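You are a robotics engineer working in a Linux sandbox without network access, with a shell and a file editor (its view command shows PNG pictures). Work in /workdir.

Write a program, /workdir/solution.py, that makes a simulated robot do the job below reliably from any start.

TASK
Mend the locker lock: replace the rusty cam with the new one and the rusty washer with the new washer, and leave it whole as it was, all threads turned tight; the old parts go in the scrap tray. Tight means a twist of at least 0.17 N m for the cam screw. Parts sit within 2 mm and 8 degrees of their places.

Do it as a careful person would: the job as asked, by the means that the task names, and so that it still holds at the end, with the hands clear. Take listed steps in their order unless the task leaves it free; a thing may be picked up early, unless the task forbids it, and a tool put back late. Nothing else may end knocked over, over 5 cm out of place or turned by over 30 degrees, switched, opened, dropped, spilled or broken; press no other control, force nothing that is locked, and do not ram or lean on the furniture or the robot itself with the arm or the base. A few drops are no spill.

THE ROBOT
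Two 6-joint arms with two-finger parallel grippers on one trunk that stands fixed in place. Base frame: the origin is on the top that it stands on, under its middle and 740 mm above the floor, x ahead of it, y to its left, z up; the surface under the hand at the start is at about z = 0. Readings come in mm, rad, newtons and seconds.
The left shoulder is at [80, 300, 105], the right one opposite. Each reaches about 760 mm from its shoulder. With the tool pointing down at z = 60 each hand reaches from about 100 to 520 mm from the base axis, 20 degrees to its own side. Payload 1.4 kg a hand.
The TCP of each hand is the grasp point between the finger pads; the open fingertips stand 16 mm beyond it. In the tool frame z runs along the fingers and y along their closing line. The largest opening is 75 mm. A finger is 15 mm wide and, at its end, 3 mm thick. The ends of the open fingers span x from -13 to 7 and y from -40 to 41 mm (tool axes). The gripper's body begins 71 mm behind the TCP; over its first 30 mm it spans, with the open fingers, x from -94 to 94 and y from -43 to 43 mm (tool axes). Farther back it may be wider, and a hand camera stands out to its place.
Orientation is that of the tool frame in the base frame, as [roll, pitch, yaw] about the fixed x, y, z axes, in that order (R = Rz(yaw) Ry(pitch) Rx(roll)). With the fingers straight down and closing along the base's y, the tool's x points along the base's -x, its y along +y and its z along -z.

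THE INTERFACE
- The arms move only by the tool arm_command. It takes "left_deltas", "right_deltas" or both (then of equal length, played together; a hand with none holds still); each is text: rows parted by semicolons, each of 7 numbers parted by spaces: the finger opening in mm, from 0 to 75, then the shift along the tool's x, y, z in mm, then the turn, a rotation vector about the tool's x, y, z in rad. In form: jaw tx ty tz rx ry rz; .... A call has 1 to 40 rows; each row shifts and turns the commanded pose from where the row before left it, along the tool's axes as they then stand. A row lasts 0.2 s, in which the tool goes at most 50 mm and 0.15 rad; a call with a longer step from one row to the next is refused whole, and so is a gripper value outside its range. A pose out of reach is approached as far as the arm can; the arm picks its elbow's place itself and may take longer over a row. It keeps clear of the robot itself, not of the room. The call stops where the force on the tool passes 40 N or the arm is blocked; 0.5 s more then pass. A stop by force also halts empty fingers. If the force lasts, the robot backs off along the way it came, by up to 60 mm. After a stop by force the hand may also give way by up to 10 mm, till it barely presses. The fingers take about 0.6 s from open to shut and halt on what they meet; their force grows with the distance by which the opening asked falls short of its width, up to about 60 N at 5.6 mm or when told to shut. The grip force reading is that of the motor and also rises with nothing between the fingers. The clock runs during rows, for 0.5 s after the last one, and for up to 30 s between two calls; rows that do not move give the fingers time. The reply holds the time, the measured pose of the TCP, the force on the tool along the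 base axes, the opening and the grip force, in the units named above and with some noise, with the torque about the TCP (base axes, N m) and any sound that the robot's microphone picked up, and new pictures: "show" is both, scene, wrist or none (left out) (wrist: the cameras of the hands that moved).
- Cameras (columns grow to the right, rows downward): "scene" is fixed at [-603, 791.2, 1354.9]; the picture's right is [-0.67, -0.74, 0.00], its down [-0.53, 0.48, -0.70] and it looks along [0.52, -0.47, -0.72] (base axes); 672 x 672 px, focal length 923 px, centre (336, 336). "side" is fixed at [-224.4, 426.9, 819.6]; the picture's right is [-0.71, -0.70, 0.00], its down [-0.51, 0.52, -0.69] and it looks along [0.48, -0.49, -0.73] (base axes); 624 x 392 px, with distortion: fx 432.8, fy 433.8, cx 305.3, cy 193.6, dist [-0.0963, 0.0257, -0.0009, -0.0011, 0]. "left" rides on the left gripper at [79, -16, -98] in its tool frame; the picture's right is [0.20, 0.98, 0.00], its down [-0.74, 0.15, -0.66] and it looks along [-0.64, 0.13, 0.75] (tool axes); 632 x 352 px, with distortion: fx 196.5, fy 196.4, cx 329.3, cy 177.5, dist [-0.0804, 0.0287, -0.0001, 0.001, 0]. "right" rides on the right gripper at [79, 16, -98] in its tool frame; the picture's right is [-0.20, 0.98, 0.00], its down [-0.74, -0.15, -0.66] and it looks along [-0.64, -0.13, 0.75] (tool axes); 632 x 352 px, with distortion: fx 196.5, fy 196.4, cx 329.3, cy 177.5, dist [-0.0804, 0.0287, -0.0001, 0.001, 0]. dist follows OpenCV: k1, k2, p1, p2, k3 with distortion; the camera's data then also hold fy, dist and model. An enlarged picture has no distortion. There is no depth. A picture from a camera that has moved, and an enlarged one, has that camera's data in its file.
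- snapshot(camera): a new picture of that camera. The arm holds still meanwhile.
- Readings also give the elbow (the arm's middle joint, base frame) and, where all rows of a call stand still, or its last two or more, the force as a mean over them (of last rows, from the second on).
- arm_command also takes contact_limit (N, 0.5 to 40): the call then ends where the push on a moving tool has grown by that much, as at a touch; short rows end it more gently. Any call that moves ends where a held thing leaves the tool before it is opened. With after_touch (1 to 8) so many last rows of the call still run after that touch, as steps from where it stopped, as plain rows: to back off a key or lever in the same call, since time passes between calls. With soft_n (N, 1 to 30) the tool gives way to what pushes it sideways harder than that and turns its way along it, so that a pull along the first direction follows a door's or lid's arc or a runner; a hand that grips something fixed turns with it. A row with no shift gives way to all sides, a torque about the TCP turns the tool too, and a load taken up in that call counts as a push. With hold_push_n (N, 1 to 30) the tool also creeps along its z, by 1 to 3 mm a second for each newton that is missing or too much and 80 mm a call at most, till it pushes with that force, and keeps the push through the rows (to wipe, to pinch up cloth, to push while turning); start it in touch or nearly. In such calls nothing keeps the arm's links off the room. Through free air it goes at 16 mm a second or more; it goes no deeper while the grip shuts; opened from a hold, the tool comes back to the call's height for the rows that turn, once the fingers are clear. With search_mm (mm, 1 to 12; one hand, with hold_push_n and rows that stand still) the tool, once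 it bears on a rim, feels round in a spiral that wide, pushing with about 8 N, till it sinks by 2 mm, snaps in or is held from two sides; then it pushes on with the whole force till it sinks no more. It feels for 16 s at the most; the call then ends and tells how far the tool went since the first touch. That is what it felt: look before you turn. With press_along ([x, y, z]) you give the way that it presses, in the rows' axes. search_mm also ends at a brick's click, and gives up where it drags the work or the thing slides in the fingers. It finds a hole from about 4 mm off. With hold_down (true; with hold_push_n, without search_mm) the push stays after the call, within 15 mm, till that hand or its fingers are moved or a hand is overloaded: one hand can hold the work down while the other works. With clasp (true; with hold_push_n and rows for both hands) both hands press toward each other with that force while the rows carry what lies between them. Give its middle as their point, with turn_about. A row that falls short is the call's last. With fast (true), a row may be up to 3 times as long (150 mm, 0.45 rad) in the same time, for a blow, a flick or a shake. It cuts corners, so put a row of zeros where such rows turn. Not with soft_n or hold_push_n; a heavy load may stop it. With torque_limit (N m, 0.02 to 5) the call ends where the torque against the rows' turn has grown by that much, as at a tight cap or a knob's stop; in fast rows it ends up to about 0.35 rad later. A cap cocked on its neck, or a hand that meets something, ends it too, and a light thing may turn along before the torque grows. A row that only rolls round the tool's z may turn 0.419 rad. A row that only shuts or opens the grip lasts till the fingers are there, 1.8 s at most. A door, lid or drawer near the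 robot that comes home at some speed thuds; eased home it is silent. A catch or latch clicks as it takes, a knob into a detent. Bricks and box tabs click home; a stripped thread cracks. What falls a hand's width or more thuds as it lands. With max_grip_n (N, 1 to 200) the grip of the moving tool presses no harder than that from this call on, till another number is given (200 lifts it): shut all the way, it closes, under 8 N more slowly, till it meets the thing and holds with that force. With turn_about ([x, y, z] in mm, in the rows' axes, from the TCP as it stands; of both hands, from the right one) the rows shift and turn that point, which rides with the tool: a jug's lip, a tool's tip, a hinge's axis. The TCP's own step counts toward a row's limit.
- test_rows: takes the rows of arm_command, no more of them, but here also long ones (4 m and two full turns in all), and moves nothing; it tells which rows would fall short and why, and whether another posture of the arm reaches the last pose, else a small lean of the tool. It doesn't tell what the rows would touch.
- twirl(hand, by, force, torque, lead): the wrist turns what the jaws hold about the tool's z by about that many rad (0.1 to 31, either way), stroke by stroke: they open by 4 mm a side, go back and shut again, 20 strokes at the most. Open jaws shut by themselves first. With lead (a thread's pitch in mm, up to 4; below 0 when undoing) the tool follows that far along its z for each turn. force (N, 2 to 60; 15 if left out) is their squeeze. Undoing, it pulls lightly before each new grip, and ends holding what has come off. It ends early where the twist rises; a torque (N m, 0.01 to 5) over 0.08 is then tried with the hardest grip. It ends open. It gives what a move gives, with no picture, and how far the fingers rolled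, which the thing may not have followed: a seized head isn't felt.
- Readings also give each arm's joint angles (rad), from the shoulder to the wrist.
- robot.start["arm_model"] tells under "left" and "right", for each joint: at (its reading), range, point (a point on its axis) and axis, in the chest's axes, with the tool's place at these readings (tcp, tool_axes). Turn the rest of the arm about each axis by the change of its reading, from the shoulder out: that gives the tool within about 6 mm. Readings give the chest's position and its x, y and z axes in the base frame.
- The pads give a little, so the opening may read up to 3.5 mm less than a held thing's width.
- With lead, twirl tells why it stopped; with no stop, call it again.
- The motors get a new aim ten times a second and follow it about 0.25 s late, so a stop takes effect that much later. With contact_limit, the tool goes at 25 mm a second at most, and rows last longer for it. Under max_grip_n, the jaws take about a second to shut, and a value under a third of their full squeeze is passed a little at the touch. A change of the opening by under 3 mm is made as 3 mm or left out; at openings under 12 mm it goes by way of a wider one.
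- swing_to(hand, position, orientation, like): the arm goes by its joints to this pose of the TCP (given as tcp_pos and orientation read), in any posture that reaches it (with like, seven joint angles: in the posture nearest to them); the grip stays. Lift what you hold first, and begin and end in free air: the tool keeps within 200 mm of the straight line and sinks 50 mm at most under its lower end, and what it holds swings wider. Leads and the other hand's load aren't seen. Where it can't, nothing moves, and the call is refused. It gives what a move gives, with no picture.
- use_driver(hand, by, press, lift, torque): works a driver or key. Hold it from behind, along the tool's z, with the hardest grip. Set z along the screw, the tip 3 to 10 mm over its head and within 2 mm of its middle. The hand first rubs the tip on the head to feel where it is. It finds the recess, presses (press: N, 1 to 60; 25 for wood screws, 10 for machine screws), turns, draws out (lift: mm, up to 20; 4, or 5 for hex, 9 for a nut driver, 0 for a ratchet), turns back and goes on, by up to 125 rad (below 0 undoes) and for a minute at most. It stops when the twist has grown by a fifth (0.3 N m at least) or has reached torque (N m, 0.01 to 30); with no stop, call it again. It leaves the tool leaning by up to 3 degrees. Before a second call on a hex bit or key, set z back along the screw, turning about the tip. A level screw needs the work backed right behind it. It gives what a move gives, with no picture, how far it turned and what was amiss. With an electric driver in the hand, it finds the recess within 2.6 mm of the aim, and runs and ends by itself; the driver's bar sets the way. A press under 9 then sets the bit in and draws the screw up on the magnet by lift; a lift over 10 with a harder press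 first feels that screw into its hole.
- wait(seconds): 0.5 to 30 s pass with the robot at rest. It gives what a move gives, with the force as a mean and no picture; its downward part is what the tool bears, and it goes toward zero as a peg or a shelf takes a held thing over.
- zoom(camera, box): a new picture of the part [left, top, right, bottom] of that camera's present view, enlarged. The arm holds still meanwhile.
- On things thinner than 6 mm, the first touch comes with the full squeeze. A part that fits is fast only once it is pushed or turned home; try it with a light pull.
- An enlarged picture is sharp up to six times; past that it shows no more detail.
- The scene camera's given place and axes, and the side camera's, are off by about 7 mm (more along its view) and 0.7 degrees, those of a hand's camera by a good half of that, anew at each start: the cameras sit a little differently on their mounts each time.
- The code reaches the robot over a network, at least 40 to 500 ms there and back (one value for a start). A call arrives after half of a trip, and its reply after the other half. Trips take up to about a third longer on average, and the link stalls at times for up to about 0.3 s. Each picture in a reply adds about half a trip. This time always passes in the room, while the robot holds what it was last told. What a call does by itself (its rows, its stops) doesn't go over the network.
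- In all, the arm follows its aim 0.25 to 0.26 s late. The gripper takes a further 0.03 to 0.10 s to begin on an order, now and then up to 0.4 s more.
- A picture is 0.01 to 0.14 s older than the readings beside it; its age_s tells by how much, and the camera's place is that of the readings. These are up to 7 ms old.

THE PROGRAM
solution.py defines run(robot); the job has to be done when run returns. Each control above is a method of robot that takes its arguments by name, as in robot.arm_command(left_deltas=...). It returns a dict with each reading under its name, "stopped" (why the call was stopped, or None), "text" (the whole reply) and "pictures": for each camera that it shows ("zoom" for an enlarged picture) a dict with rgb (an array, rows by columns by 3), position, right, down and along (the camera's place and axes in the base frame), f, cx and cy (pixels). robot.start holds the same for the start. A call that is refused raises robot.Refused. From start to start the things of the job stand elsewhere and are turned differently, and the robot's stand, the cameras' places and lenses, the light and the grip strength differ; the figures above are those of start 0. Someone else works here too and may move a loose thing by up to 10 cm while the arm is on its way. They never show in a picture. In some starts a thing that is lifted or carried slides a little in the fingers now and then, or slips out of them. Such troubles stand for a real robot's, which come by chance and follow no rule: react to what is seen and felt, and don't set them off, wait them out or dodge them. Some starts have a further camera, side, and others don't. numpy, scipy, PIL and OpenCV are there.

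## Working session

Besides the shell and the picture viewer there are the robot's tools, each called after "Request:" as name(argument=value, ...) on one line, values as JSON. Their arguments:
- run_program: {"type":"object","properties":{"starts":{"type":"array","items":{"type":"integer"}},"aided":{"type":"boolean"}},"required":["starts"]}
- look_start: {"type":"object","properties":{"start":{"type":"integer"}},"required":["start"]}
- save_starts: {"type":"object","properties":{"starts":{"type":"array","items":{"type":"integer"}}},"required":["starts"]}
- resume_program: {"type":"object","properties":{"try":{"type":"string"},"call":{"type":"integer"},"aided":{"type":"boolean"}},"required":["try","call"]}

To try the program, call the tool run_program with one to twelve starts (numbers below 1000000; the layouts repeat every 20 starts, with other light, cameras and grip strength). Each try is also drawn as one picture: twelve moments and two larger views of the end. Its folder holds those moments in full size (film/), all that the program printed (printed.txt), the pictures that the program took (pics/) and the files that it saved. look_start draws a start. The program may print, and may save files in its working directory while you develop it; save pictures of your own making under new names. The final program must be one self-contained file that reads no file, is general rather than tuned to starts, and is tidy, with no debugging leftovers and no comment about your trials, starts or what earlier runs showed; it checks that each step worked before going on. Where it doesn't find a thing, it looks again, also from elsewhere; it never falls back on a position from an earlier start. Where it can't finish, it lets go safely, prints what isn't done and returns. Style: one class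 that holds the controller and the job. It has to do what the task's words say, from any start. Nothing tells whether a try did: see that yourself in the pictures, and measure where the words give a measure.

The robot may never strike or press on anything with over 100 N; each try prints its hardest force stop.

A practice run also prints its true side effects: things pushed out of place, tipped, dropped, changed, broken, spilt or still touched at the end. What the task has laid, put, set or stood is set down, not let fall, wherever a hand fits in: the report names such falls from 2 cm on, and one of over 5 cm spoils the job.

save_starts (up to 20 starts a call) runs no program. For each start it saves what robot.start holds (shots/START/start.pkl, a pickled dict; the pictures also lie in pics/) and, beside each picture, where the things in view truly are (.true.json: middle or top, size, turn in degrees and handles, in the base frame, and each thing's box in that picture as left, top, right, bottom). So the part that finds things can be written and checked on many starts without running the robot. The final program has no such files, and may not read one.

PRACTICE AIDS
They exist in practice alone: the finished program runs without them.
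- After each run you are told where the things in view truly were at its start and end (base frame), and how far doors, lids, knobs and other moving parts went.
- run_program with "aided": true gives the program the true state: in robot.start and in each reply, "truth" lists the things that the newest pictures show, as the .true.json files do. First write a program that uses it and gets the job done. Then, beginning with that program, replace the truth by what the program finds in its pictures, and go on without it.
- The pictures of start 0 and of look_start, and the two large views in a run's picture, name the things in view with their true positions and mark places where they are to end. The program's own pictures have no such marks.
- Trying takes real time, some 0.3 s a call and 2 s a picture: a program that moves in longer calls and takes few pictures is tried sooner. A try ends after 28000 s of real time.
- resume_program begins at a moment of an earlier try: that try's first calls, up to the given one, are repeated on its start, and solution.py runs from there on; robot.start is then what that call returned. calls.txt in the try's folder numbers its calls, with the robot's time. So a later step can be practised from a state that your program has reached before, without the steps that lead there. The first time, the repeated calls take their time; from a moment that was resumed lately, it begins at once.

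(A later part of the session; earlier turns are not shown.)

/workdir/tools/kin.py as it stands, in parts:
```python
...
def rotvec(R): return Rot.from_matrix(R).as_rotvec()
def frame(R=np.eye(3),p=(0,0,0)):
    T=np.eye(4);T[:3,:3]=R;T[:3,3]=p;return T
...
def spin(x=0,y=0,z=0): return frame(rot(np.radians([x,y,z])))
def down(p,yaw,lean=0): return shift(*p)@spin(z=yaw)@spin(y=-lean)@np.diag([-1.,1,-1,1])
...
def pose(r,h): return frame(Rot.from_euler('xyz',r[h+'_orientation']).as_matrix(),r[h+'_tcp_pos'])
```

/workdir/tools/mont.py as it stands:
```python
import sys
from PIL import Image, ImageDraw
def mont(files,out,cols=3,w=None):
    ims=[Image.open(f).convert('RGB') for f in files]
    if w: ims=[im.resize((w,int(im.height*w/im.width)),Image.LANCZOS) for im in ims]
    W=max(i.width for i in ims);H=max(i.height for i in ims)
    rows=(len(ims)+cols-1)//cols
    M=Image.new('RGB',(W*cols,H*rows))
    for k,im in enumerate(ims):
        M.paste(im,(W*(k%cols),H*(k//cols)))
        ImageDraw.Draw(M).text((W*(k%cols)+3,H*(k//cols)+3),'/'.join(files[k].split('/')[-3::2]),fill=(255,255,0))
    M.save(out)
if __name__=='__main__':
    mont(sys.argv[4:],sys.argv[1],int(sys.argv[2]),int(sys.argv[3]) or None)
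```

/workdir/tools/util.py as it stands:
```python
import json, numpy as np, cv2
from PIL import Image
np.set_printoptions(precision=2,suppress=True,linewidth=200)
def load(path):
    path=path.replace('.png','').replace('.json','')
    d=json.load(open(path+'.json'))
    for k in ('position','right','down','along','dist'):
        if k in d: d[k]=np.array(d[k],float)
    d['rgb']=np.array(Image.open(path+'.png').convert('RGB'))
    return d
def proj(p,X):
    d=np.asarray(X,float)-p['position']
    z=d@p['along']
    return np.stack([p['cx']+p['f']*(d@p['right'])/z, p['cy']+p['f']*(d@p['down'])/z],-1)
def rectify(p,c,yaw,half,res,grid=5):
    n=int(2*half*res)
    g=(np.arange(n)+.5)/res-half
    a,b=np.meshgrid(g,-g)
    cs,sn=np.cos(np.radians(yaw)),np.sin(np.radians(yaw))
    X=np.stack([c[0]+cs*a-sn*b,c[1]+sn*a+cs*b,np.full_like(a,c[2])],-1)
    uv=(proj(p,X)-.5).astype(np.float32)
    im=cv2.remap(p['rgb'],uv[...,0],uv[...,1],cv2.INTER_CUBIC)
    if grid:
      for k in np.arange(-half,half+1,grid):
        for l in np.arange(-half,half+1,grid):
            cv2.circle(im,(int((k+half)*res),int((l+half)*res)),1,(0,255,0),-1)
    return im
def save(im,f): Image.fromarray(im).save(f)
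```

```bash
cd /workdir; R=$(ls -d runs/* | tail -1); python3 - $R <<'EOF'
import pickle,sys,numpy as np
np.set_printoptions(precision=1,suppress=True,linewidth=200,floatmode='fixed',sign=' ')
L=pickle.load(open(sys.argv[1]+'/log.pkl','rb'))
for i,l in enumerate(L):
    if l['tag']=='go': q1=l['qc']; print(q1)
    tau=l['J'].T@np.r_[np.array(l['F'])/1000,l['M']]
    if l['h']=='right' or l['tag']!='step' or i%3==0:
      print(l['tag'][:7].ljust(7),'%4.0f'%((l['qc']-q1)[0]*1e3),' '.join('%5.1f'%x for x in (l['qc']-l['q'])*1e3),'|',' '.join('%5.2f'%x for x in tau))
EOF
```

```text
[ 0.8  0.3  1.5  1.4  1.6 -0.8]
go         0   8.0 -25.6  11.8 -16.2  19.5 -18.1 |  0.22 -0.24 -1.01 -0.74 -0.09 -0.08
wait       0   7.6 -24.9  10.9 -16.1  19.3  -9.4 |  0.06 -0.21 -0.98 -0.72  0.03 -0.07
wait       0   7.3 -24.5  10.2 -16.5  18.6  -9.8 |  0.03 -0.14 -0.87 -0.65  0.02 -0.09
wait       0   7.2 -23.8   9.3 -16.3  18.6  -8.9 |  0.02 -0.14 -0.85 -0.63 -0.00 -0.09
step       6   7.6 -16.8  12.8 -21.1  17.5  -2.6 |  0.25 -0.25 -0.98 -0.68 -0.10 -0.06
step      12   5.5 -12.8  14.0 -22.6  17.2   2.1 | -0.15 -0.05 -0.50 -0.42  0.10 -0.07
step      18   8.0  -6.1  12.7 -20.7  21.8   6.6 | -0.21  0.01 -0.71 -0.63  0.15 -0.15
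step      24   9.8   1.2   8.6 -20.3  20.1  13.3 |  0.08 -0.31 -0.61 -0.29  0.02 -0.08
step      30   6.2   5.9  10.0 -20.0  19.9  14.5 |  0.14 -0.32 -0.32 -0.01 -0.05 -0.02
step      36   6.1  11.7  11.0 -20.0  17.7   9.4 | -0.09 -0.41 -0.47 -0.06  0.13 -0.10
step      42   5.5  17.6  14.1 -20.7  16.6  11.9 | -0.15 -0.32 -0.22  0.13  0.11 -0.06
step      48   9.4  23.4   7.8 -15.6  21.3  15.8 | -0.04 -0.16 -0.20  0.00  0.03 -0.07
step      42   4.3  18.0   1.0  -7.9  16.6  10.7 | -0.38 -0.04  0.23  0.31  0.18 -0.02
step      36   0.0  13.0  -5.6  -2.4  10.6   4.4 | -0.01 -0.20 -0.18  0.00  0.01 -0.04
step      30  -4.4   6.2 -10.2   1.6   6.1  -1.0 | -0.04  0.12  0.53  0.42 -0.04  0.10
step      24  -7.7  -0.9 -13.8   6.5   0.1  -6.4 | -0.19  0.37  0.43  0.10  0.05 -0.02
step      18  -6.6  -5.5 -21.4  12.8  -3.1 -11.3 |  0.14  0.05  0.27  0.22 -0.12  0.07
step      12 -10.7 -13.3 -21.8  15.0  -9.2 -15.4 |  0.22  0.54  0.63  0.15 -0.21  0.07
step       6  -8.3 -17.7 -26.2  21.4 -14.8 -17.9 |  0.27  0.49  0.32 -0.11 -0.17  0.05
step       0 -10.7 -25.1 -20.5  20.9 -20.5 -14.2 |  0.11  0.29  0.36  0.06 -0.06  0.10
step      -6  -9.2 -28.3 -18.0  18.3 -17.6  -9.6 | -0.08  0.57  0.42 -0.11  0.04 -0.04
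step     -12  -7.1 -28.9 -21.2  20.6 -16.7 -14.4 | -0.03  0.36  0.22 -0.16  0.00  0.01
step     -18 -10.2 -31.7 -19.6  19.4 -20.8 -12.5 | -0.08  0.47  0.30 -0.13 -0.02  0.03
step     -24  -4.6 -29.3 -22.8  22.9 -17.1 -12.8 |  0.08  0.35  0.27 -0.08 -0.07  0.02
step     -30 -10.6 -30.1 -19.5  18.6 -21.8 -13.8 |  0.19  0.61  0.32 -0.25 -0.09 -0.02
step     -36  -8.5 -29.7 -21.4  21.7 -17.2  -9.7 |  0.02  0.41  0.29 -0.11 -0.03  0.02
step     -42 -10.3 -32.5 -16.7  17.4 -22.5 -13.6 |  0.12  0.39  0.12 -0.24 -0.05 -0.04
step     -48  -5.6 -26.3 -21.3  20.7 -16.9  -8.0 |  0.11  0.10  0.10 -0.02 -0.03  0.03
step     -42  -1.4 -21.6 -13.5  15.6 -10.9  -1.8 | -0.07  0.48  0.22 -0.19  0.01  0.02
step     -36   1.4 -15.5  -8.0  10.1  -4.9   2.9 | -0.25  0.09 -0.10 -0.17  0.14 -0.05
step     -30   5.3  -8.5  -3.3   5.8  -0.3   8.8 |  0.13 -0.16 -0.41 -0.31 -0.04 -0.04
step     -24   7.0  -2.8   2.5  -0.4   4.9  13.6 |  0.04 -0.10 -0.35 -0.25  0.06 -0.09
step     -18   2.5   4.7   6.6  -4.2   9.3   9.0 |  0.09 -0.16 -0.34 -0.19 -0.05 -0.07
step     -12   8.4  10.9  11.5  -9.3  15.2  13.9 |  0.12 -0.27 -0.35 -0.06 -0.03  0.00
step      -6   4.9  14.7  15.1 -17.7  19.8  15.5 |  0.26 -0.23 -0.31 -0.07 -0.16 -0.01
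step       0   3.9  21.4  11.9 -20.6  17.1   8.6 | -0.38 -0.36 -0.30  0.05  0.24 -0.09
dither     0   0.4  -2.3  -1.9  -7.4   5.0   2.2 | -0.11 -0.10 -0.21 -0.11  0.04  0.00
dither     0  -0.1  -3.1  -0.9  -7.0   4.2   1.7 | -0.14  0.13 -0.06 -0.16  0.07 -0.04
dither     0  -3.1  -3.5  -6.6  -0.9   1.5  -1.3 |  0.00  0.24  0.04 -0.14  0.02 -0.01
dither     0   1.4  -3.3  -4.5  -4.6   2.9   3.2 |  0.12  0.45  0.46  0.09 -0.11  0.01
dither2    0  -2.2  -6.3  -3.8  -1.0   1.4   1.6 | -0.16  0.18  0.54  0.36  0.02  0.03
dither2    0  -1.0   1.5  -1.0   0.6   0.3   2.8 | -0.28 -0.33 -0.12  0.17  0.12  0.01
ramp       0  -6.5 -28.3 -20.6  23.0 -19.1 -11.0 |  0.08  0.38 -0.01 -0.34 -0.05  0.01
ramp       0   7.3  21.5  10.7 -17.5  19.4  18.0 | -0.06 -0.70 -0.59  0.06  0.05 -0.04
ramp       0 -11.7 -26.3 -23.6  19.0 -18.2 -10.3 |  0.11  0.53  0.70  0.22 -0.15  0.08
ramp       0   6.6  21.3  14.8 -18.8  16.5  20.2 | -0.13 -0.32 -0.44 -0.13  0.07 -0.07
wait       0   5.7  18.7  12.7 -18.8  17.2  16.4 | -0.04 -0.29 -0.19  0.08 -0.00 -0.08
wait       0   4.7  17.5  10.1 -18.6  16.6  15.5 | -0.08 -0.24 -0.12  0.11  0.08 -0.03
wait       0   3.8  16.1   7.6 -16.8  15.9  14.6 | -0.10 -0.20 -0.07  0.13  0.01 -0.01
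back    -805   0.6  20.3 -18.3   0.8 -11.6  28.1 | -0.10  0.43  1.37  1.01  0.07 -0.03
[ 0.9  0.3  1.6  1.3  1.6 -0.1]
go         0   4.4 -25.7  16.6 -19.7  23.5 -15.2 | -0.08 -0.22 -1.38 -1.11  0.03  0.01
wait       0   3.6 -22.5  12.6 -15.5  19.8 -12.1 | -0.13 -0.31 -1.06 -0.74 -0.01  0.02
wait       0   3.0 -21.5  11.2 -15.2  19.8 -12.6 | -0.07 -0.23 -0.98 -0.70 -0.00 -0.00
wait       0   2.7 -22.6  11.9 -16.7  19.6 -13.0 | -0.05 -0.16 -0.91 -0.69 -0.05  0.02
step       6   8.0 -15.1  13.2 -15.2  23.0  -5.6 | -0.26 -0.20 -0.93 -0.71  0.09 -0.02
step      24  10.9   3.7   9.0 -12.9  24.9   9.3 | -0.31 -0.33 -0.54 -0.18  0.14 -0.05
step      42  10.5  19.1  13.1 -14.8  25.9  14.8 |  0.11 -0.42 -0.41 -0.02 -0.06 -0.04
step      36  -3.0  10.2   1.3  -3.3  10.7   0.4 | -0.10 -0.00  0.22  0.24  0.02 -0.06
step      18  -8.2  -8.0 -14.2  11.2  -4.5 -13.8 |  0.03  0.17  0.21 -0.01 -0.02  0.04
step       0  -8.5 -26.5 -23.8  15.1 -17.7 -14.2 |  0.31  0.19  0.11 -0.12 -0.15  0.04
step     -18  -8.9 -29.3 -21.0  13.3 -20.0  -8.5 | -0.24  0.54  0.32 -0.18  0.12  0.03
step     -36  -5.9 -22.4 -26.8  17.9 -20.5 -11.5 |  0.18  0.35  0.40  0.06 -0.09  0.11
step     -42  -0.2 -24.5 -12.1   7.3 -14.9  -3.7 | -0.15  0.24  0.13 -0.10  0.08  0.02
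step     -24   8.6  -6.0   4.5  -9.3   0.1  14.0 | -0.27 -0.18 -0.16  0.01  0.16 -0.06
step      -6   7.3  11.5  20.7 -19.9  14.5  12.7 |  0.03 -0.26 -0.33 -0.08 -0.01 -0.06
dither     0  -0.3   1.9  -5.8  -2.0   6.9  -0.9 |  0.19 -0.02 -0.19 -0.13 -0.11  0.05
dither     0  -2.2   2.5  -5.8  -0.4   5.2  -0.8 |  0.07  0.48  0.71  0.29 -0.04 -0.00
dither     0  -0.8   0.2  -6.0   2.2   4.2  -1.4 |  0.25  0.08 -0.07 -0.11 -0.14 -0.02
dither     0   1.7   0.3  -6.4   0.6   3.9   3.1 |  0.03  0.16 -0.04 -0.18 -0.03 -0.01
dither2    0  -0.1  -3.6  -4.6   3.0   0.9   1.3 | -0.15  0.11  0.14  0.06  0.11 -0.04
dither2    0  -1.9  -4.4   4.1  -4.8   0.9   1.5 |  0.12  0.04  0.02 -0.00 -0.02  0.03
ramp       0 -11.3 -29.3 -23.5  18.6 -17.6 -12.9 | -0.06  0.28  0.39  0.09 -0.00  0.02
ramp       0   6.3  16.6  19.5 -17.4  17.5  16.7 | -0.20 -0.36 -0.62 -0.23  0.13 -0.07
ramp       0 -10.5 -27.2 -24.9  18.8 -17.4 -15.2 |  0.27  0.34  0.29 -0.07 -0.16  0.04
ramp       0   5.3  24.0   8.8 -11.0  16.8  12.7 | -0.12 -0.24 -0.29 -0.03  0.08 -0.10
wait       0   3.5  22.9   3.9  -7.8  16.3   8.9 | -0.09 -0.33 -0.27  0.04  0.01 -0.07
wait       0   2.0  21.0   0.9  -6.9  15.8   9.4 | -0.07 -0.29 -0.20  0.05  0.03 -0.05
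wait       0   0.2  19.9  -1.7  -6.0  14.4   6.6 | -0.12 -0.21 -0.10  0.12  0.00  0.02
back    -908  -5.4  12.6 -12.5  14.6 -16.1  14.8 |  0.55  0.51  1.13  0.71 -0.18  0.01
```

```bash
cd /workdir; cat > tools/arm.py <<'EOF'
from util import *; from kin import *
BAND=np.array([8,25,17,19,19,13])*1e-3
class Arm:
    def __init__(s,robot,h):
        s.robot=robot;s.h=h;s.K=Kin(robot.start['arm_model'][h]) if 'arm_model' in robot.start else Kin(__import__('pickle').load(open('/workdir/shots/0/start.pkl','rb'))['arm_model'][h])
        s.qc=np.array(robot.start[h+'_joint angles'])[J]
        s.read(robot.start); s.qc=s.q.copy(); s.Tc=s.T.copy(); s.jaw=75
    def read(s,r):
        s.r=r;s.T=pose(r,s.h);s.q=s.K.ik(s.T,np.array(r[s.h+'_joint angles'])[J])[0]
        s.F=np.array(r.get(s.h+'_mean force',r[s.h+'_wrist_force']));s.M=np.array(r[s.h+'_ft_torque']);s.w=r[s.h+'_gripper_width']
        return r
    def play(s,qs,jaws=None,**kw):
        rows=[]
        for i,q in enumerate(qs):
            T=s.K.fk(q);D=inv(s.Tc)@T
            if jaws is not None: s.jaw=jaws[i]
            rows.append([s.jaw,*D[:3,3],*rotvec(D[:3,:3])]);s.Tc=T;s.qc=q
        for k in range(0,len(rows),40):
            r=s.read(s.robot.arm_command(**{s.h+'_deltas':';'.join(' '.join(f'{v:.6f}' for v in r) for r in rows[k:k+40])},**kw))
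        if r['stopped']: print('STOP',r['stopped'])
        return r
    def line(s,T,step=25,turn=.11):
        T0=s.Tc;D=inv(T0)@T;rv=rotvec(D[:3,:3])
        n=int(max(1,np.ceil(np.linalg.norm(D[:3,3])/step),np.ceil(np.linalg.norm(rv)/turn)))
        q=s.qc;qs=[]
        for i in range(1,n+1):
            q,e=s.K.ik(T0@frame(rot(rv*i/n),D[:3,3]*i/n),q);qs.append(q)
        return qs
    def move(s,T,settle=True,**kw):
        qs=s.line(T)
        if settle: qs+=s.shake(qs[-1])
        return s.play(qs,**kw)
    def shake(s,q,n=8):
        sg=np.array([1,1,-1,1,1,1.])
        return [q+sg*BAND*x*(-1)**i for i,x in enumerate(np.linspace(1.5,.9,n)) for _ in range(2)]+[q]
    def grip(s,w,**kw): return s.play([s.qc],[w],**kw)
    def err(s,T):
        D=inv(T)@s.T; return np.r_[D[:3,3],np.degrees(rotvec(D[:3,:3]))]
def zoom_at(robot,cam,p,X,k=6):
    u,v=proj(p,X);H,W=p['rgb'].shape[:2]
    w,h=W/k/2,H/k/2
    u=np.clip(u,w,W-w);v=np.clip(v,h,H-h)
    return robot.zoom(camera=cam,box=[int(u-w),int(v-h),int(u+w),int(v+h)])['pictures']['zoom']
def snap(robot,cam): return robot.snapshot(camera=cam)['pictures'][cam]
EOF
cat > solution.py <<'EOF'
import sys,pickle; sys.path.insert(0,'/workdir/tools')
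from arm import *
def run(robot):
    L=Arm(robot,'left');R=Arm(robot,'right')
    sc=robot.start['pictures']['scene']
    p=np.array([300,30,300.])
    y=p-sc['position'];y/=np.linalg.norm(y)
    z=np.cross(y,[0,0,1.]);z/=np.linalg.norm(z)
    if z[0]<0:z=-z
    print(y,z)
    z=np.array([.8,0,-.6]);z-=y*(y@z);z/=np.linalg.norm(z)
    T=frame(np.c_[np.cross(-y,z),-y,z],p)
    print(L.K.ik(T,L.q))
    L.move(down([350,200,250],-20,20));L.move(T);print(L.err(T))
    for w in (0,75):
        L.grip(w);zoom_at(robot,'scene',sc,L.T[:3,3],7)
    L.move(down([350,250,200],0,0))
    for z in (130,100):
        T=down([300,-190,z],90);R.move(T);print(R.err(T))
        p=snap(robot,'right')
        for k in (2,4): zoom_at(robot,'right',p,[300,-185,60],k)
    for w in (75,40,20,10,0):
        R.grip(w)
        zoom_at(robot,'right',p,(R.T@[0,0,16,1])[:3],4 if w>30 else 6)
EOF
```

```text
(no output)
```

Request:
run_program(starts=[5])

```text
start 5: the program ran to its end; ended at 31 s after 25 calls; force stops 0; side effects: none; picture: runs/005_start5/film.png
truly, at the start (base frame, mm): new washer middle [218.0, 0.0, 10.0], turned 21.0 degrees; new cam middle [175.0, -29.0, 18.0], turned -62.0 degrees; cam screw middle [300.0, -190.0, 57.0], turned -90.0 degrees; rusty cam middle [300.0, -179.0, 58.0], turned -90.0 degrees; rusty washer middle [300.0, -190.0, 55.0], turned -90.0 degrees; scrap tray top [235.0, 135.0, 4.0], turned -110.0 degrees; leaflet middle [578.0, -308.0, 133.0], turned -103.0 degrees; red scrap tray middle [235.0, 135.0, 15.0], turned -110.0 degrees; cross screwdriver middle [371.0, -60.0, 15.0], turned -81.0 degrees; spares board middle [213.0, -48.0, 10.0], turned -62.0 degrees
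truly, at the end (base frame, mm): new washer middle [218.0, 0.0, 10.0], turned 21.0 degrees; new cam middle [175.0, -29.0, 18.0], turned -62.0 degrees; cam screw middle [300.0, -190.0, 57.0], turned -90.0 degrees; rusty cam middle [300.0, -179.0, 58.0], turned -90.0 degrees; rusty washer middle [300.0, -190.0, 55.0], turned -90.0 degrees; scrap tray top [235.0, 135.0, 4.0], turned -110.0 degrees; cross screwdriver middle [371.0, -60.0, 15.0], turned -81.0 degrees; spares board middle [213.0, -48.0, 10.0], turned -62.0 degrees; red scrap tray middle [235.0, 135.0, 15.0], turned -110.0 degrees; leaflet middle [578.0, -308.0, 133.0], turned -103.0 degrees
[ 0.4  -0.69 -0.61] [ 0.87  0.5  -0.  ]
(array([1.22, 1.07, 0.04, 2.98, 2.71, 1.89]), np.float64(28.39232349686788))
[42.09 36.97 93.02 37.52 18.07  5.22]
[ 1.2  -0.6   1.   -0.21  0.11  0.13]
[-0.3   0.1   1.   -0.21  0.29  0.01]
```

```bash
cd /workdir; R=$(ls -d runs/* | tail -1); ls $R/pics/*.png; F=($R/pics/*zoom.png); python3 tools/mont.py pics/m.png 2 0 ${F[@]:0:2};python3 tools/mont.py pics/m2.png 3 0 ${F[@]:2}
```

```text
runs/005_start5/pics/000_left.png
runs/005_start5/pics/000_right.png
runs/005_start5/pics/000_scene.png
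runs/005_start5/pics/000_side.png
runs/005_start5/pics/005_zoom.png
runs/005_start5/pics/007_zoom.png
runs/005_start5/pics/012_right.png
runs/005_start5/pics/013_zoom.png
runs/005_start5/pics/014_zoom.png
runs/005_start5/pics/016_right.png
runs/005_start5/pics/018_zoom.png
runs/005_start5/pics/019_zoom.png
runs/005_start5/pics/021_zoom.png
runs/005_start5/pics/023_zoom.png
runs/005_start5/pics/025_zoom.png
runs/005_start5/pics/027_zoom.png
runs/005_start5/pics/030_zoom.png
```

View /workdir/pics/m.png

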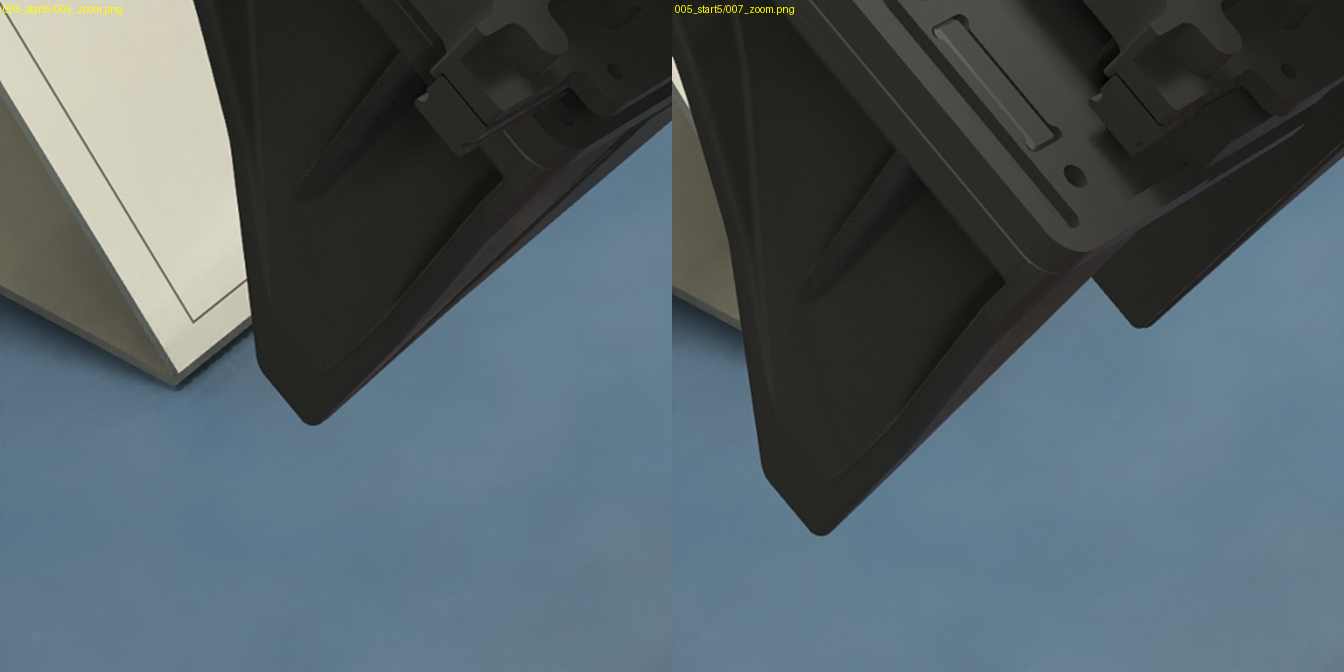

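View /workdir/pics/m2.png

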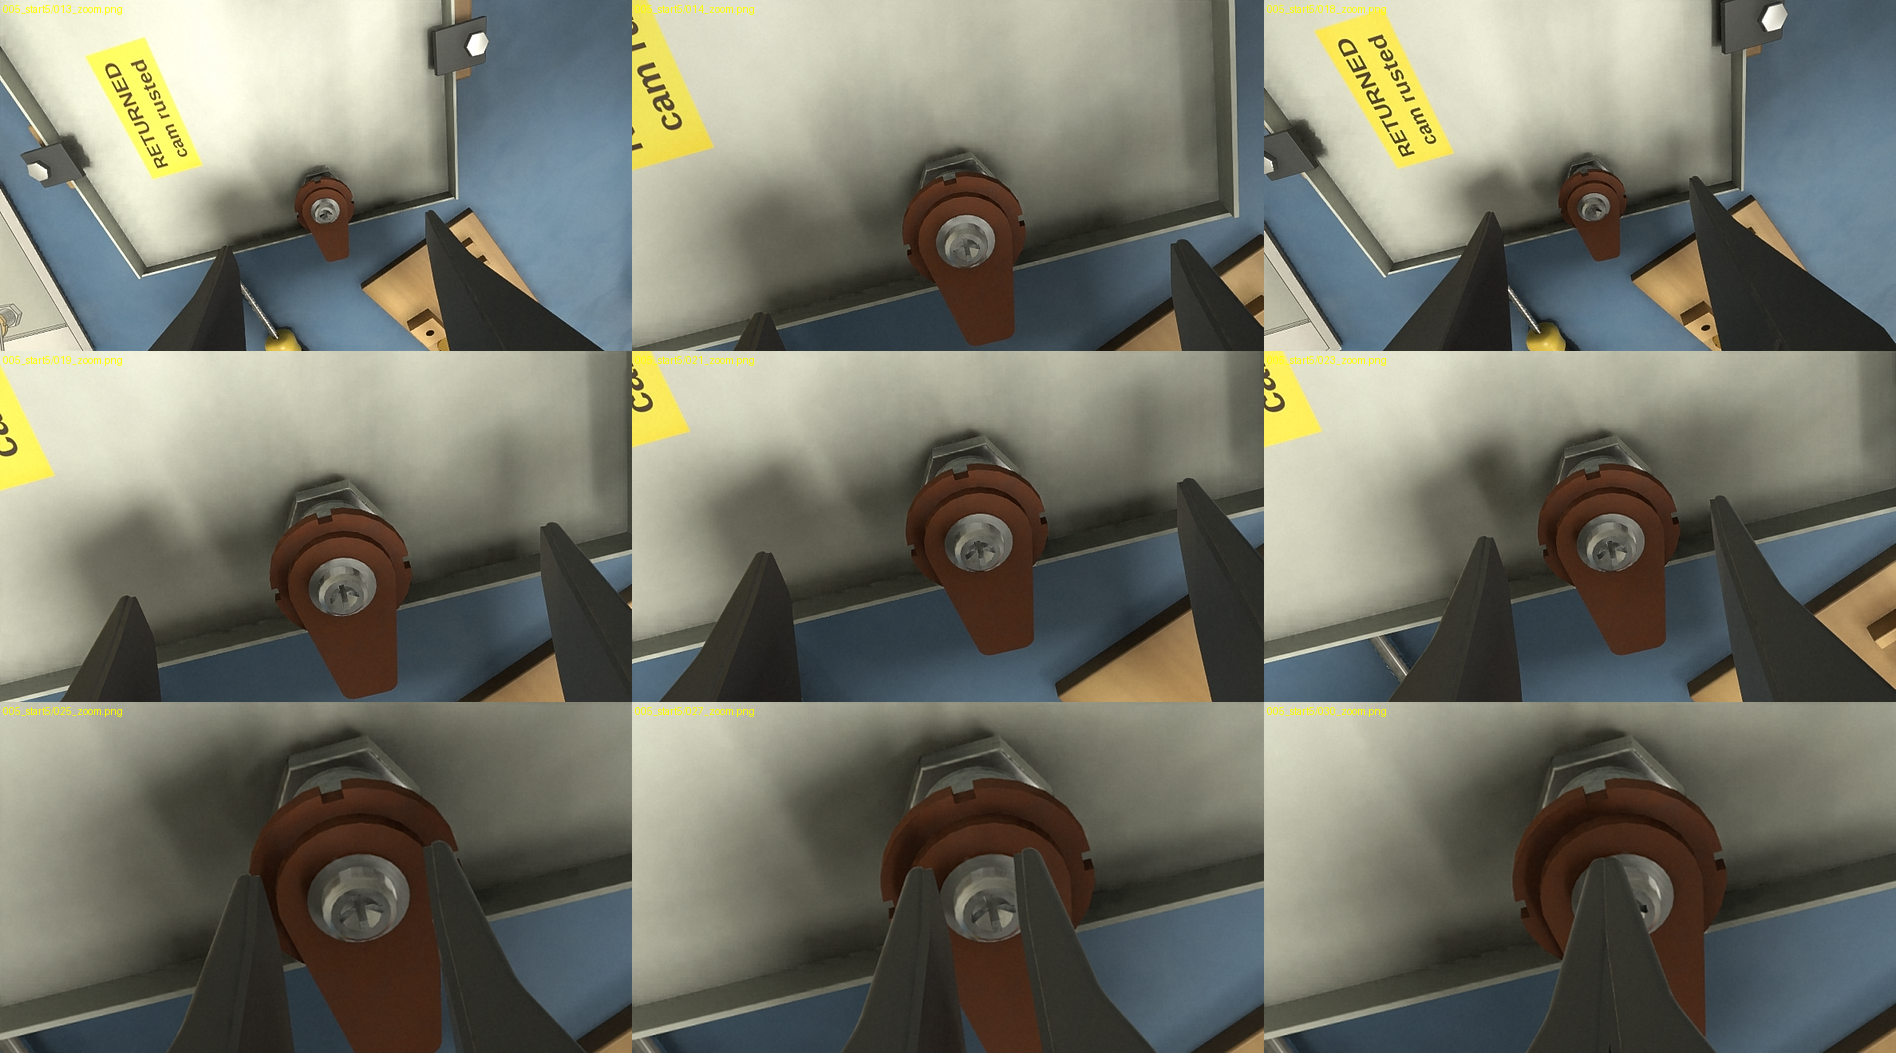

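```bash
cd /workdir; cat > solution.py <<'EOF'
import sys,pickle; sys.path.insert(0,'/workdir/tools')
from arm import *
def run(robot):
    L=Arm(robot,'left');R=Arm(robot,'right');log=[]
    def rec(tag,A,z): log.append(dict(tag=tag,h=A.h,T=A.T.copy(),w=A.w,q=A.q.copy(),qc=A.qc.copy(),pic=z))
    sc=robot.start['pictures']['scene']
    p=np.array([380,80,260.])
    y=p-sc['position'];y/=np.linalg.norm(y)
    best=None
    for s in (1,-1):
      for a in np.radians(np.arange(0,360,15)):
        e=np.cross(y,[0,0,1.]);e/=np.linalg.norm(e);z=np.cos(a)*e+np.sin(a)*np.cross(y,e)
        T=frame(np.c_[np.cross(s*y,z),s*y,z],p)
        q,e=L.K.ik(T,L.q)
        m=min((q-L.K.lim[:,0]).min(),(L.K.lim[:,1]-q).min())
        if e<.1 and m>.15 and (best is None or z[2]<best[0]): best=(z[2],q)
    print(best)
    L.move(down([350,250,260],0,20),settle=False);q0=L.qc;L.play(list(np.linspace(q0,best[1],30)))
    for w in (0,):
        L.grip(w);rec('side',L,zoom_at(robot,'scene',sc,L.T[:3,3],7))
    L.play(list(np.linspace(best[1],q0,30)),[75]*30)
    for w in (75,40,0):
        L.grip(w);p=snap(robot,'left')
        rec('fing',L,zoom_at(robot,'left',p,(L.T@[0,0,16,1])[:3],4.5 if w>30 else 6))
    R.move(down([300,-190,130],90));p=snap(robot,'right')
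    T0=down([300,-190,105],90)
    def look(tag):
        q=dict(p);C=R.T@inv(Tp)
        q['position']=(C@np.r_[p['position'],1])[:3]
        for k in ('right','down','along'): q[k]=C[:3,:3]@p[k]
        rec(tag,R,zoom_at(robot,'right',q,[298,-185,60],4.5))
    Tp=R.T.copy()
    R.move(T0);look('shake')
    q1=R.qc
    for j in range(6):
        for s in (1,-1):
            d=np.zeros(6);d[j]=s*(.04 if j==1 else .06)
            R.play([q1+d]*2+[q1+d/2,q1]);look(f'j{j}{s:+d}')
    for yaw in (60,30,0,-30,120):
        R.move(down([300,-190,105],yaw));look(f'yaw{yaw}')
    R.move(down([300,-190,105],90,25));look('lean')
    pickle.dump(log,open('log.pkl','wb'))
EOF
```

```text
(no output)
```

Request:
run_program(starts=[5])

```text
start 5: the program crashed; ended at 3 s after 1 calls; force stops 0; side effects: none; picture: runs/006_start5/film.png
truly, at the start (base frame, mm): new washer middle [218.0, 0.0, 10.0], turned 21.0 degrees; new cam middle [175.0, -29.0, 18.0], turned -62.0 degrees; cam screw middle [300.0, -190.0, 57.0], turned -90.0 degrees; rusty cam middle [300.0, -179.0, 58.0], turned -90.0 degrees; rusty washer middle [300.0, -190.0, 55.0], turned -90.0 degrees; scrap tray top [235.0, 135.0, 4.0], turned -110.0 degrees; leaflet middle [578.0, -308.0, 133.0], turned -103.0 degrees; red scrap tray middle [235.0, 135.0, 15.0], turned -110.0 degrees; cross screwdriver middle [371.0, -60.0, 15.0], turned -81.0 degrees; spares board middle [213.0, -48.0, 10.0], turned -62.0 degrees
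truly, at the end (base frame, mm): new washer middle [218.0, 0.0, 10.0], turned 21.0 degrees; new cam middle [175.0, -29.0, 18.0], turned -62.0 degrees; cam screw middle [300.0, -190.0, 57.0], turned -90.0 degrees; rusty cam middle [300.0, -179.0, 58.0], turned -90.0 degrees; rusty washer middle [300.0, -190.0, 55.0], turned -90.0 degrees; scrap tray top [235.0, 135.0, 4.0], turned -110.0 degrees; leaflet middle [578.0, -308.0, 133.0], turned -103.0 degrees; cross screwdriver middle [371.0, -60.0, 15.0], turned -81.0 degrees; red scrap tray middle [235.0, 135.0, 15.0], turned -110.0 degrees; spares board middle [213.0, -48.0, 10.0], turned -62.0 degrees
None
Traceback (most recent call last):
  File "solution.py", line 18, in run
    L.move(down([350,250,260],0,20),settle=False);q0=L.qc;L.play(list(np.linspace(q0,best[1],30)))
                                                                                     ~~~~^^^
TypeError: 'NoneType' object is not subscriptable
```

```bash
cd /workdir; R=$(ls -d runs/* | tail -1); python3 - $R <<'EOF'
import sys,pickle; sys.path.insert(0,'tools')
from util import *; from kin import *
L=pickle.load(open(sys.argv[1]+'/log.pkl','rb'))
l=L[0];p=dict(l['pic']);Ti=inv(l['T']@spin(x=-90))
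p['position']=(Ti@np.r_[p['position'],1])[:3]
for k in ('right','down','along'): p[k]=Ti[:3,:3]@p[k]
a=rectify(p,[0,0,0],0,40,12)
b=np.zeros((960,632,3),np.uint8)
b[:351]=L[1]['pic']['rgb'];b[351:702]=L[3]['pic']['rgb']
save(np.hstack([a,b]),'pics/m.png')
EOF
```

```text
Traceback (most recent call last):
  File "<stdin>", line 3, in <module>
FileNotFoundError: [Errno 2] No such file or directory: 'runs/006_start5/log.pkl'
```

View /workdir/pics/m.png

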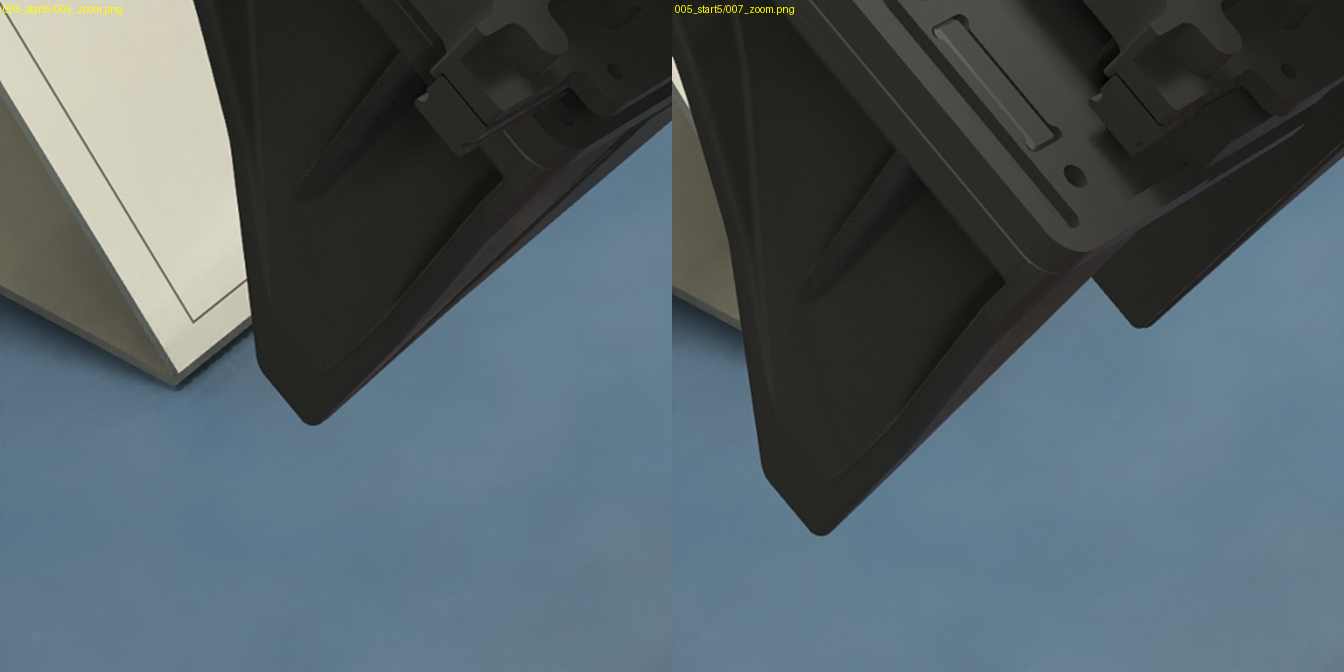

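```bash
cd /workdir; python3 - <<'EOF'
import sys,pickle; sys.path.insert(0,'tools')
from util import *; from kin import *
st=pickle.load(open('shots/5/start.pkl','rb'));sc=st['pictures']['scene']
K=Kin(st['arm_model']['left']);rng=np.random.default_rng(0);n=0
for i in range(200000):
    q=rng.uniform([-.3,0,.6,-.5,.5,-1.8],[1.3,1.2,2.2,1.5,2.7,1.8]);T=K.fk(q);p=T[:3,3]
    y=p-sc['position'];y/=np.linalg.norm(y);u,v=proj(sc,p)
    if abs(T[:3,1]@y)>.998 and 180<p[2]<400 and 80<u<590 and 80<v<590 and p[0]<430 and p[1]>-50:
        print(q,p,T[:3,2],u,v);n+=1
        if n>5:break
EOF
```

```text
(no output)
```

```bash
cd /workdir; python3 - <<'EOF'
import sys,pickle; sys.path.insert(0,'tools')
from util import *; from kin import *
from scipy.optimize import least_squares
st=pickle.load(open('shots/5/start.pkl','rb'));sc=st['pictures']['scene']
K=Kin(st['arm_model']['left']);rng=np.random.default_rng(0);n=0
for i in range(30):
    def f(q):
        T=K.fk(q);p=T[:3,3];y=p-sc['position'];y/=np.linalg.norm(y)
        return np.r_[np.cross(T[:3,1],y)*1000,(p-[350,100,250])*.2]
    r=least_squares(f,rng.uniform(K.lim[:,0]+.2,K.lim[:,1]-.2),bounds=(K.lim[:,0]+.15,K.lim[:,1]-.15))
    T=K.fk(r.x)
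    if r.cost<2000: print(round(r.cost),r.x,T[:3,3],T[:3,2],proj(sc,T[:3,3]))
EOF
```

```text
1058 [ 0.66  0.57  2.09  1.39  2.96 -1.61] [388.52 263.02 100.39] [ 0.49  0.87 -0.11] [ 91.01 522.96]
534 [ 0.67 -0.67  2.9  -1.39  2.33  1.75] [306.63 209.18 362.88] [0.85 0.2  0.48] [141.85 324.29]
1752 [ 0.55  1.52  0.18 -1.39  1.07 -1.28] [568.29 -59.59 370.36] [-0.02 -0.55  0.83] [ 74.42 115.13]
1452 [0.48 0.51 1.82 1.39 2.96 1.17] [375.3  310.55  97.77] [ 0.37  0.92 -0.15] [ 74.24 567.25]
689 [ 0.62  0.13  2.02 -1.39  2.96 -1.49] [434.31 243.35 323.99] [0.68 0.73 0.13] [  2.36 344.69]
1058 [ 0.66  0.57  2.09  1.39  2.96 -1.61] [388.51 263.03 100.4 ] [ 0.49  0.87 -0.11] [ 91.01 522.96]
534 [ 0.67 -0.67  2.9  -1.39  2.33  1.75] [306.63 209.19 362.88] [0.85 0.2  0.48] [141.85 324.29]
689 [ 0.62  0.13  2.02 -1.39  2.96 -1.49] [434.31 243.36 323.99] [0.68 0.73 0.13] [  2.36 344.69]
287 [-1.94 -1.39  0.7   1.39  0.18  0.27] [340.52  33.52 348.47] [0.87 0.46 0.14] [212.01 216.45]
287 [-1.94 -1.39  0.7   1.39  0.18  0.27] [340.52  33.52 348.47] [0.87 0.46 0.14] [212.01 216.45]
687 [ 0.6  -0.24  2.6  -1.39  2.96  1.81] [386.01 264.15 321.53] [0.68 0.72 0.1 ] [ 33.01 377.96]
1027 [-0.69  1.75  2.9   1.39  0.59  0.31] [185.45 214.73 144.5 ] [ 0.43 -0.73  0.54] [286.05 525.87]
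534 [ 0.67 -0.67  2.9  -1.39  2.33  1.75] [306.63 209.19 362.87] [0.85 0.2  0.48] [141.85 324.29]
1027 [-0.69  1.75  2.9   1.39  0.59  0.31] [185.46 214.74 144.5 ] [ 0.43 -0.73  0.54] [286.04 525.88]
1027 [-0.69  1.75  2.9   1.39  0.59  0.31] [185.45 214.73 144.5 ] [ 0.43 -0.73  0.54] [286.05 525.87]
920 [-2.43  1.91  2.9   0.4   1.25 -1.38] [213.79 183.76 107.04] [ 0.84 -0.3   0.45] [275.47 512.81]
1027 [-0.69  1.75  2.9   1.39  0.59  0.31] [185.46 214.73 144.5 ] [ 0.43 -0.73  0.54] [286.04 525.88]
689 [ 0.62  0.13  2.02 -1.39  2.96 -1.49] [434.31 243.36 323.99] [0.68 0.73 0.13] [  2.36 344.69]
689 [ 0.62  0.13  2.02 -1.39  2.96 -1.49] [434.31 243.35 323.99] [0.68 0.73 0.13] [  2.36 344.69]
1027 [-0.69  1.75  2.9   1.39  0.59  0.3 ] [185.46 214.74 144.49] [ 0.43 -0.73  0.54] [286.04 525.88]
534 [ 0.67 -0.67  2.9  -1.39  2.33  1.75] [306.64 209.19 362.88] [0.85 0.2  0.48] [141.84 324.29]
689 [ 0.62  0.13  2.02 -1.39  2.96 -1.49] [434.31 243.36 323.99] [0.68 0.73 0.13] [  2.36 344.69]
689 [ 0.62  0.13  2.02 -1.39  2.96 -1.49] [434.31 243.36 323.99] [0.68 0.73 0.13] [  2.36 344.69]
1452 [0.48 0.51 1.82 1.39 2.96 1.17] [375.3  310.55  97.77] [ 0.37  0.92 -0.15] [ 74.24 567.25]
287 [-1.94 -1.39  0.7   1.39  0.18  0.27] [340.52  33.5  348.46] [0.87 0.46 0.14] [212.01 216.45]
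1452 [0.48 0.51 1.82 1.39 2.96 1.17] [375.3  310.55  97.77] [ 0.37  0.92 -0.15] [ 74.24 567.24]
1058 [ 0.66  0.57  2.09  1.39  2.96 -1.61] [388.52 263.02 100.39] [ 0.49  0.87 -0.11] [ 91.01 522.96]
1452 [0.48 0.51 1.82 1.39 2.96 1.17] [375.3  310.55  97.77] [ 0.37  0.92 -0.15] [ 74.24 567.24]
```

```bash
cd /workdir; python3 - <<'EOF'
s=open('solution.py').read()
a=s.index("    p=np.array([380");b=s.index("    for w in (75,40,0)")
s=s[:a]+'''    L.move(down([330,120,200],0));L.grip(0)
    R.move(down([380,-200,200],45),settle=False)
    R.move(down([346,35,215],90,65));print(R.err(R.Tc),R.q)
    p=snap(robot,'right');print(p['position'],L.T[:3,3])
    rec('side',L,zoom_at(robot,'right',p,L.T[:3,3],3))
    R.move(down([380,-200,200],45),settle=False)
    L.move(down([380,250,150],0))
'''+s[b:]
open('solution.py','w').write(s)
EOF
```

```text
(no output)
```

Request:
run_program(starts=[5])

```text
start 5: the program ran to its end; ended at 90 s after 58 calls; force stops 0; side effects: rp stop old is still touched; picture: runs/007_start5/film.png
truly, at the start (base frame, mm): new washer middle [218.0, 0.0, 10.0], turned 21.0 degrees; new cam middle [175.0, -29.0, 18.0], turned -62.0 degrees; cam screw middle [300.0, -190.0, 57.0], turned -90.0 degrees; rusty cam middle [300.0, -179.0, 58.0], turned -90.0 degrees; rusty washer middle [300.0, -190.0, 55.0], turned -90.0 degrees; scrap tray top [235.0, 135.0, 4.0], turned -110.0 degrees; leaflet middle [578.0, -308.0, 133.0], turned -103.0 degrees; red scrap tray middle [235.0, 135.0, 15.0], turned -110.0 degrees; cross screwdriver middle [371.0, -60.0, 15.0], turned -81.0 degrees; spares board middle [213.0, -48.0, 10.0], turned -62.0 degrees
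truly, at the end (base frame, mm): new washer middle [218.0, 0.0, 10.0], turned 21.0 degrees; new cam middle [175.0, -29.0, 18.0], turned -62.0 degrees; cam screw middle [300.0, -190.0, 57.0], turned -91.0 degrees; rusty cam middle [300.0, -179.0, 58.0], turned -90.0 degrees; rusty washer middle [300.0, -190.0, 55.0], turned -90.0 degrees; scrap tray top [235.0, 135.0, 4.0], turned -110.0 degrees; cross screwdriver middle [371.0, -60.0, 15.0], turned -81.0 degrees; spares board middle [213.0, -48.0, 10.0], turned -62.0 degrees; red scrap tray middle [235.0, 135.0, 15.0], turned -110.0 degrees; leaflet middle [578.0, -308.0, 133.0], turned -103.0 degrees
[  67.32 -115.1   -36.47   23.35   -0.4    11.21] [ 0.42  0.17  1.83  0.11  0.94 -0.33]
[ 393.6 -129.   138.5] [358.1 185.7 151.9]
```

```bash
cd /workdir; R=$(ls -d runs/* | tail -1); python3 - $R <<'EOF'
import sys,pickle; sys.path.insert(0,'tools')
from util import *; from kin import *
L=pickle.load(open(sys.argv[1]+'/log.pkl','rb'))
l=L[0];p=dict(l['pic']);Ti=inv(l['T']@spin(x=-90))
p['position']=(Ti@np.r_[p['position'],1])[:3]
for k in ('right','down','along'): p[k]=Ti[:3,:3]@p[k]
a=rectify(p,[0,0,0],0,40,12)
b=np.zeros((960,632,3),np.uint8)
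b[:351]=L[1]['pic']['rgb'];b[351:702]=L[3]['pic']['rgb']
save(np.hstack([a,b]),'pics/m.png')
EOF
```

```text
(no output)
```

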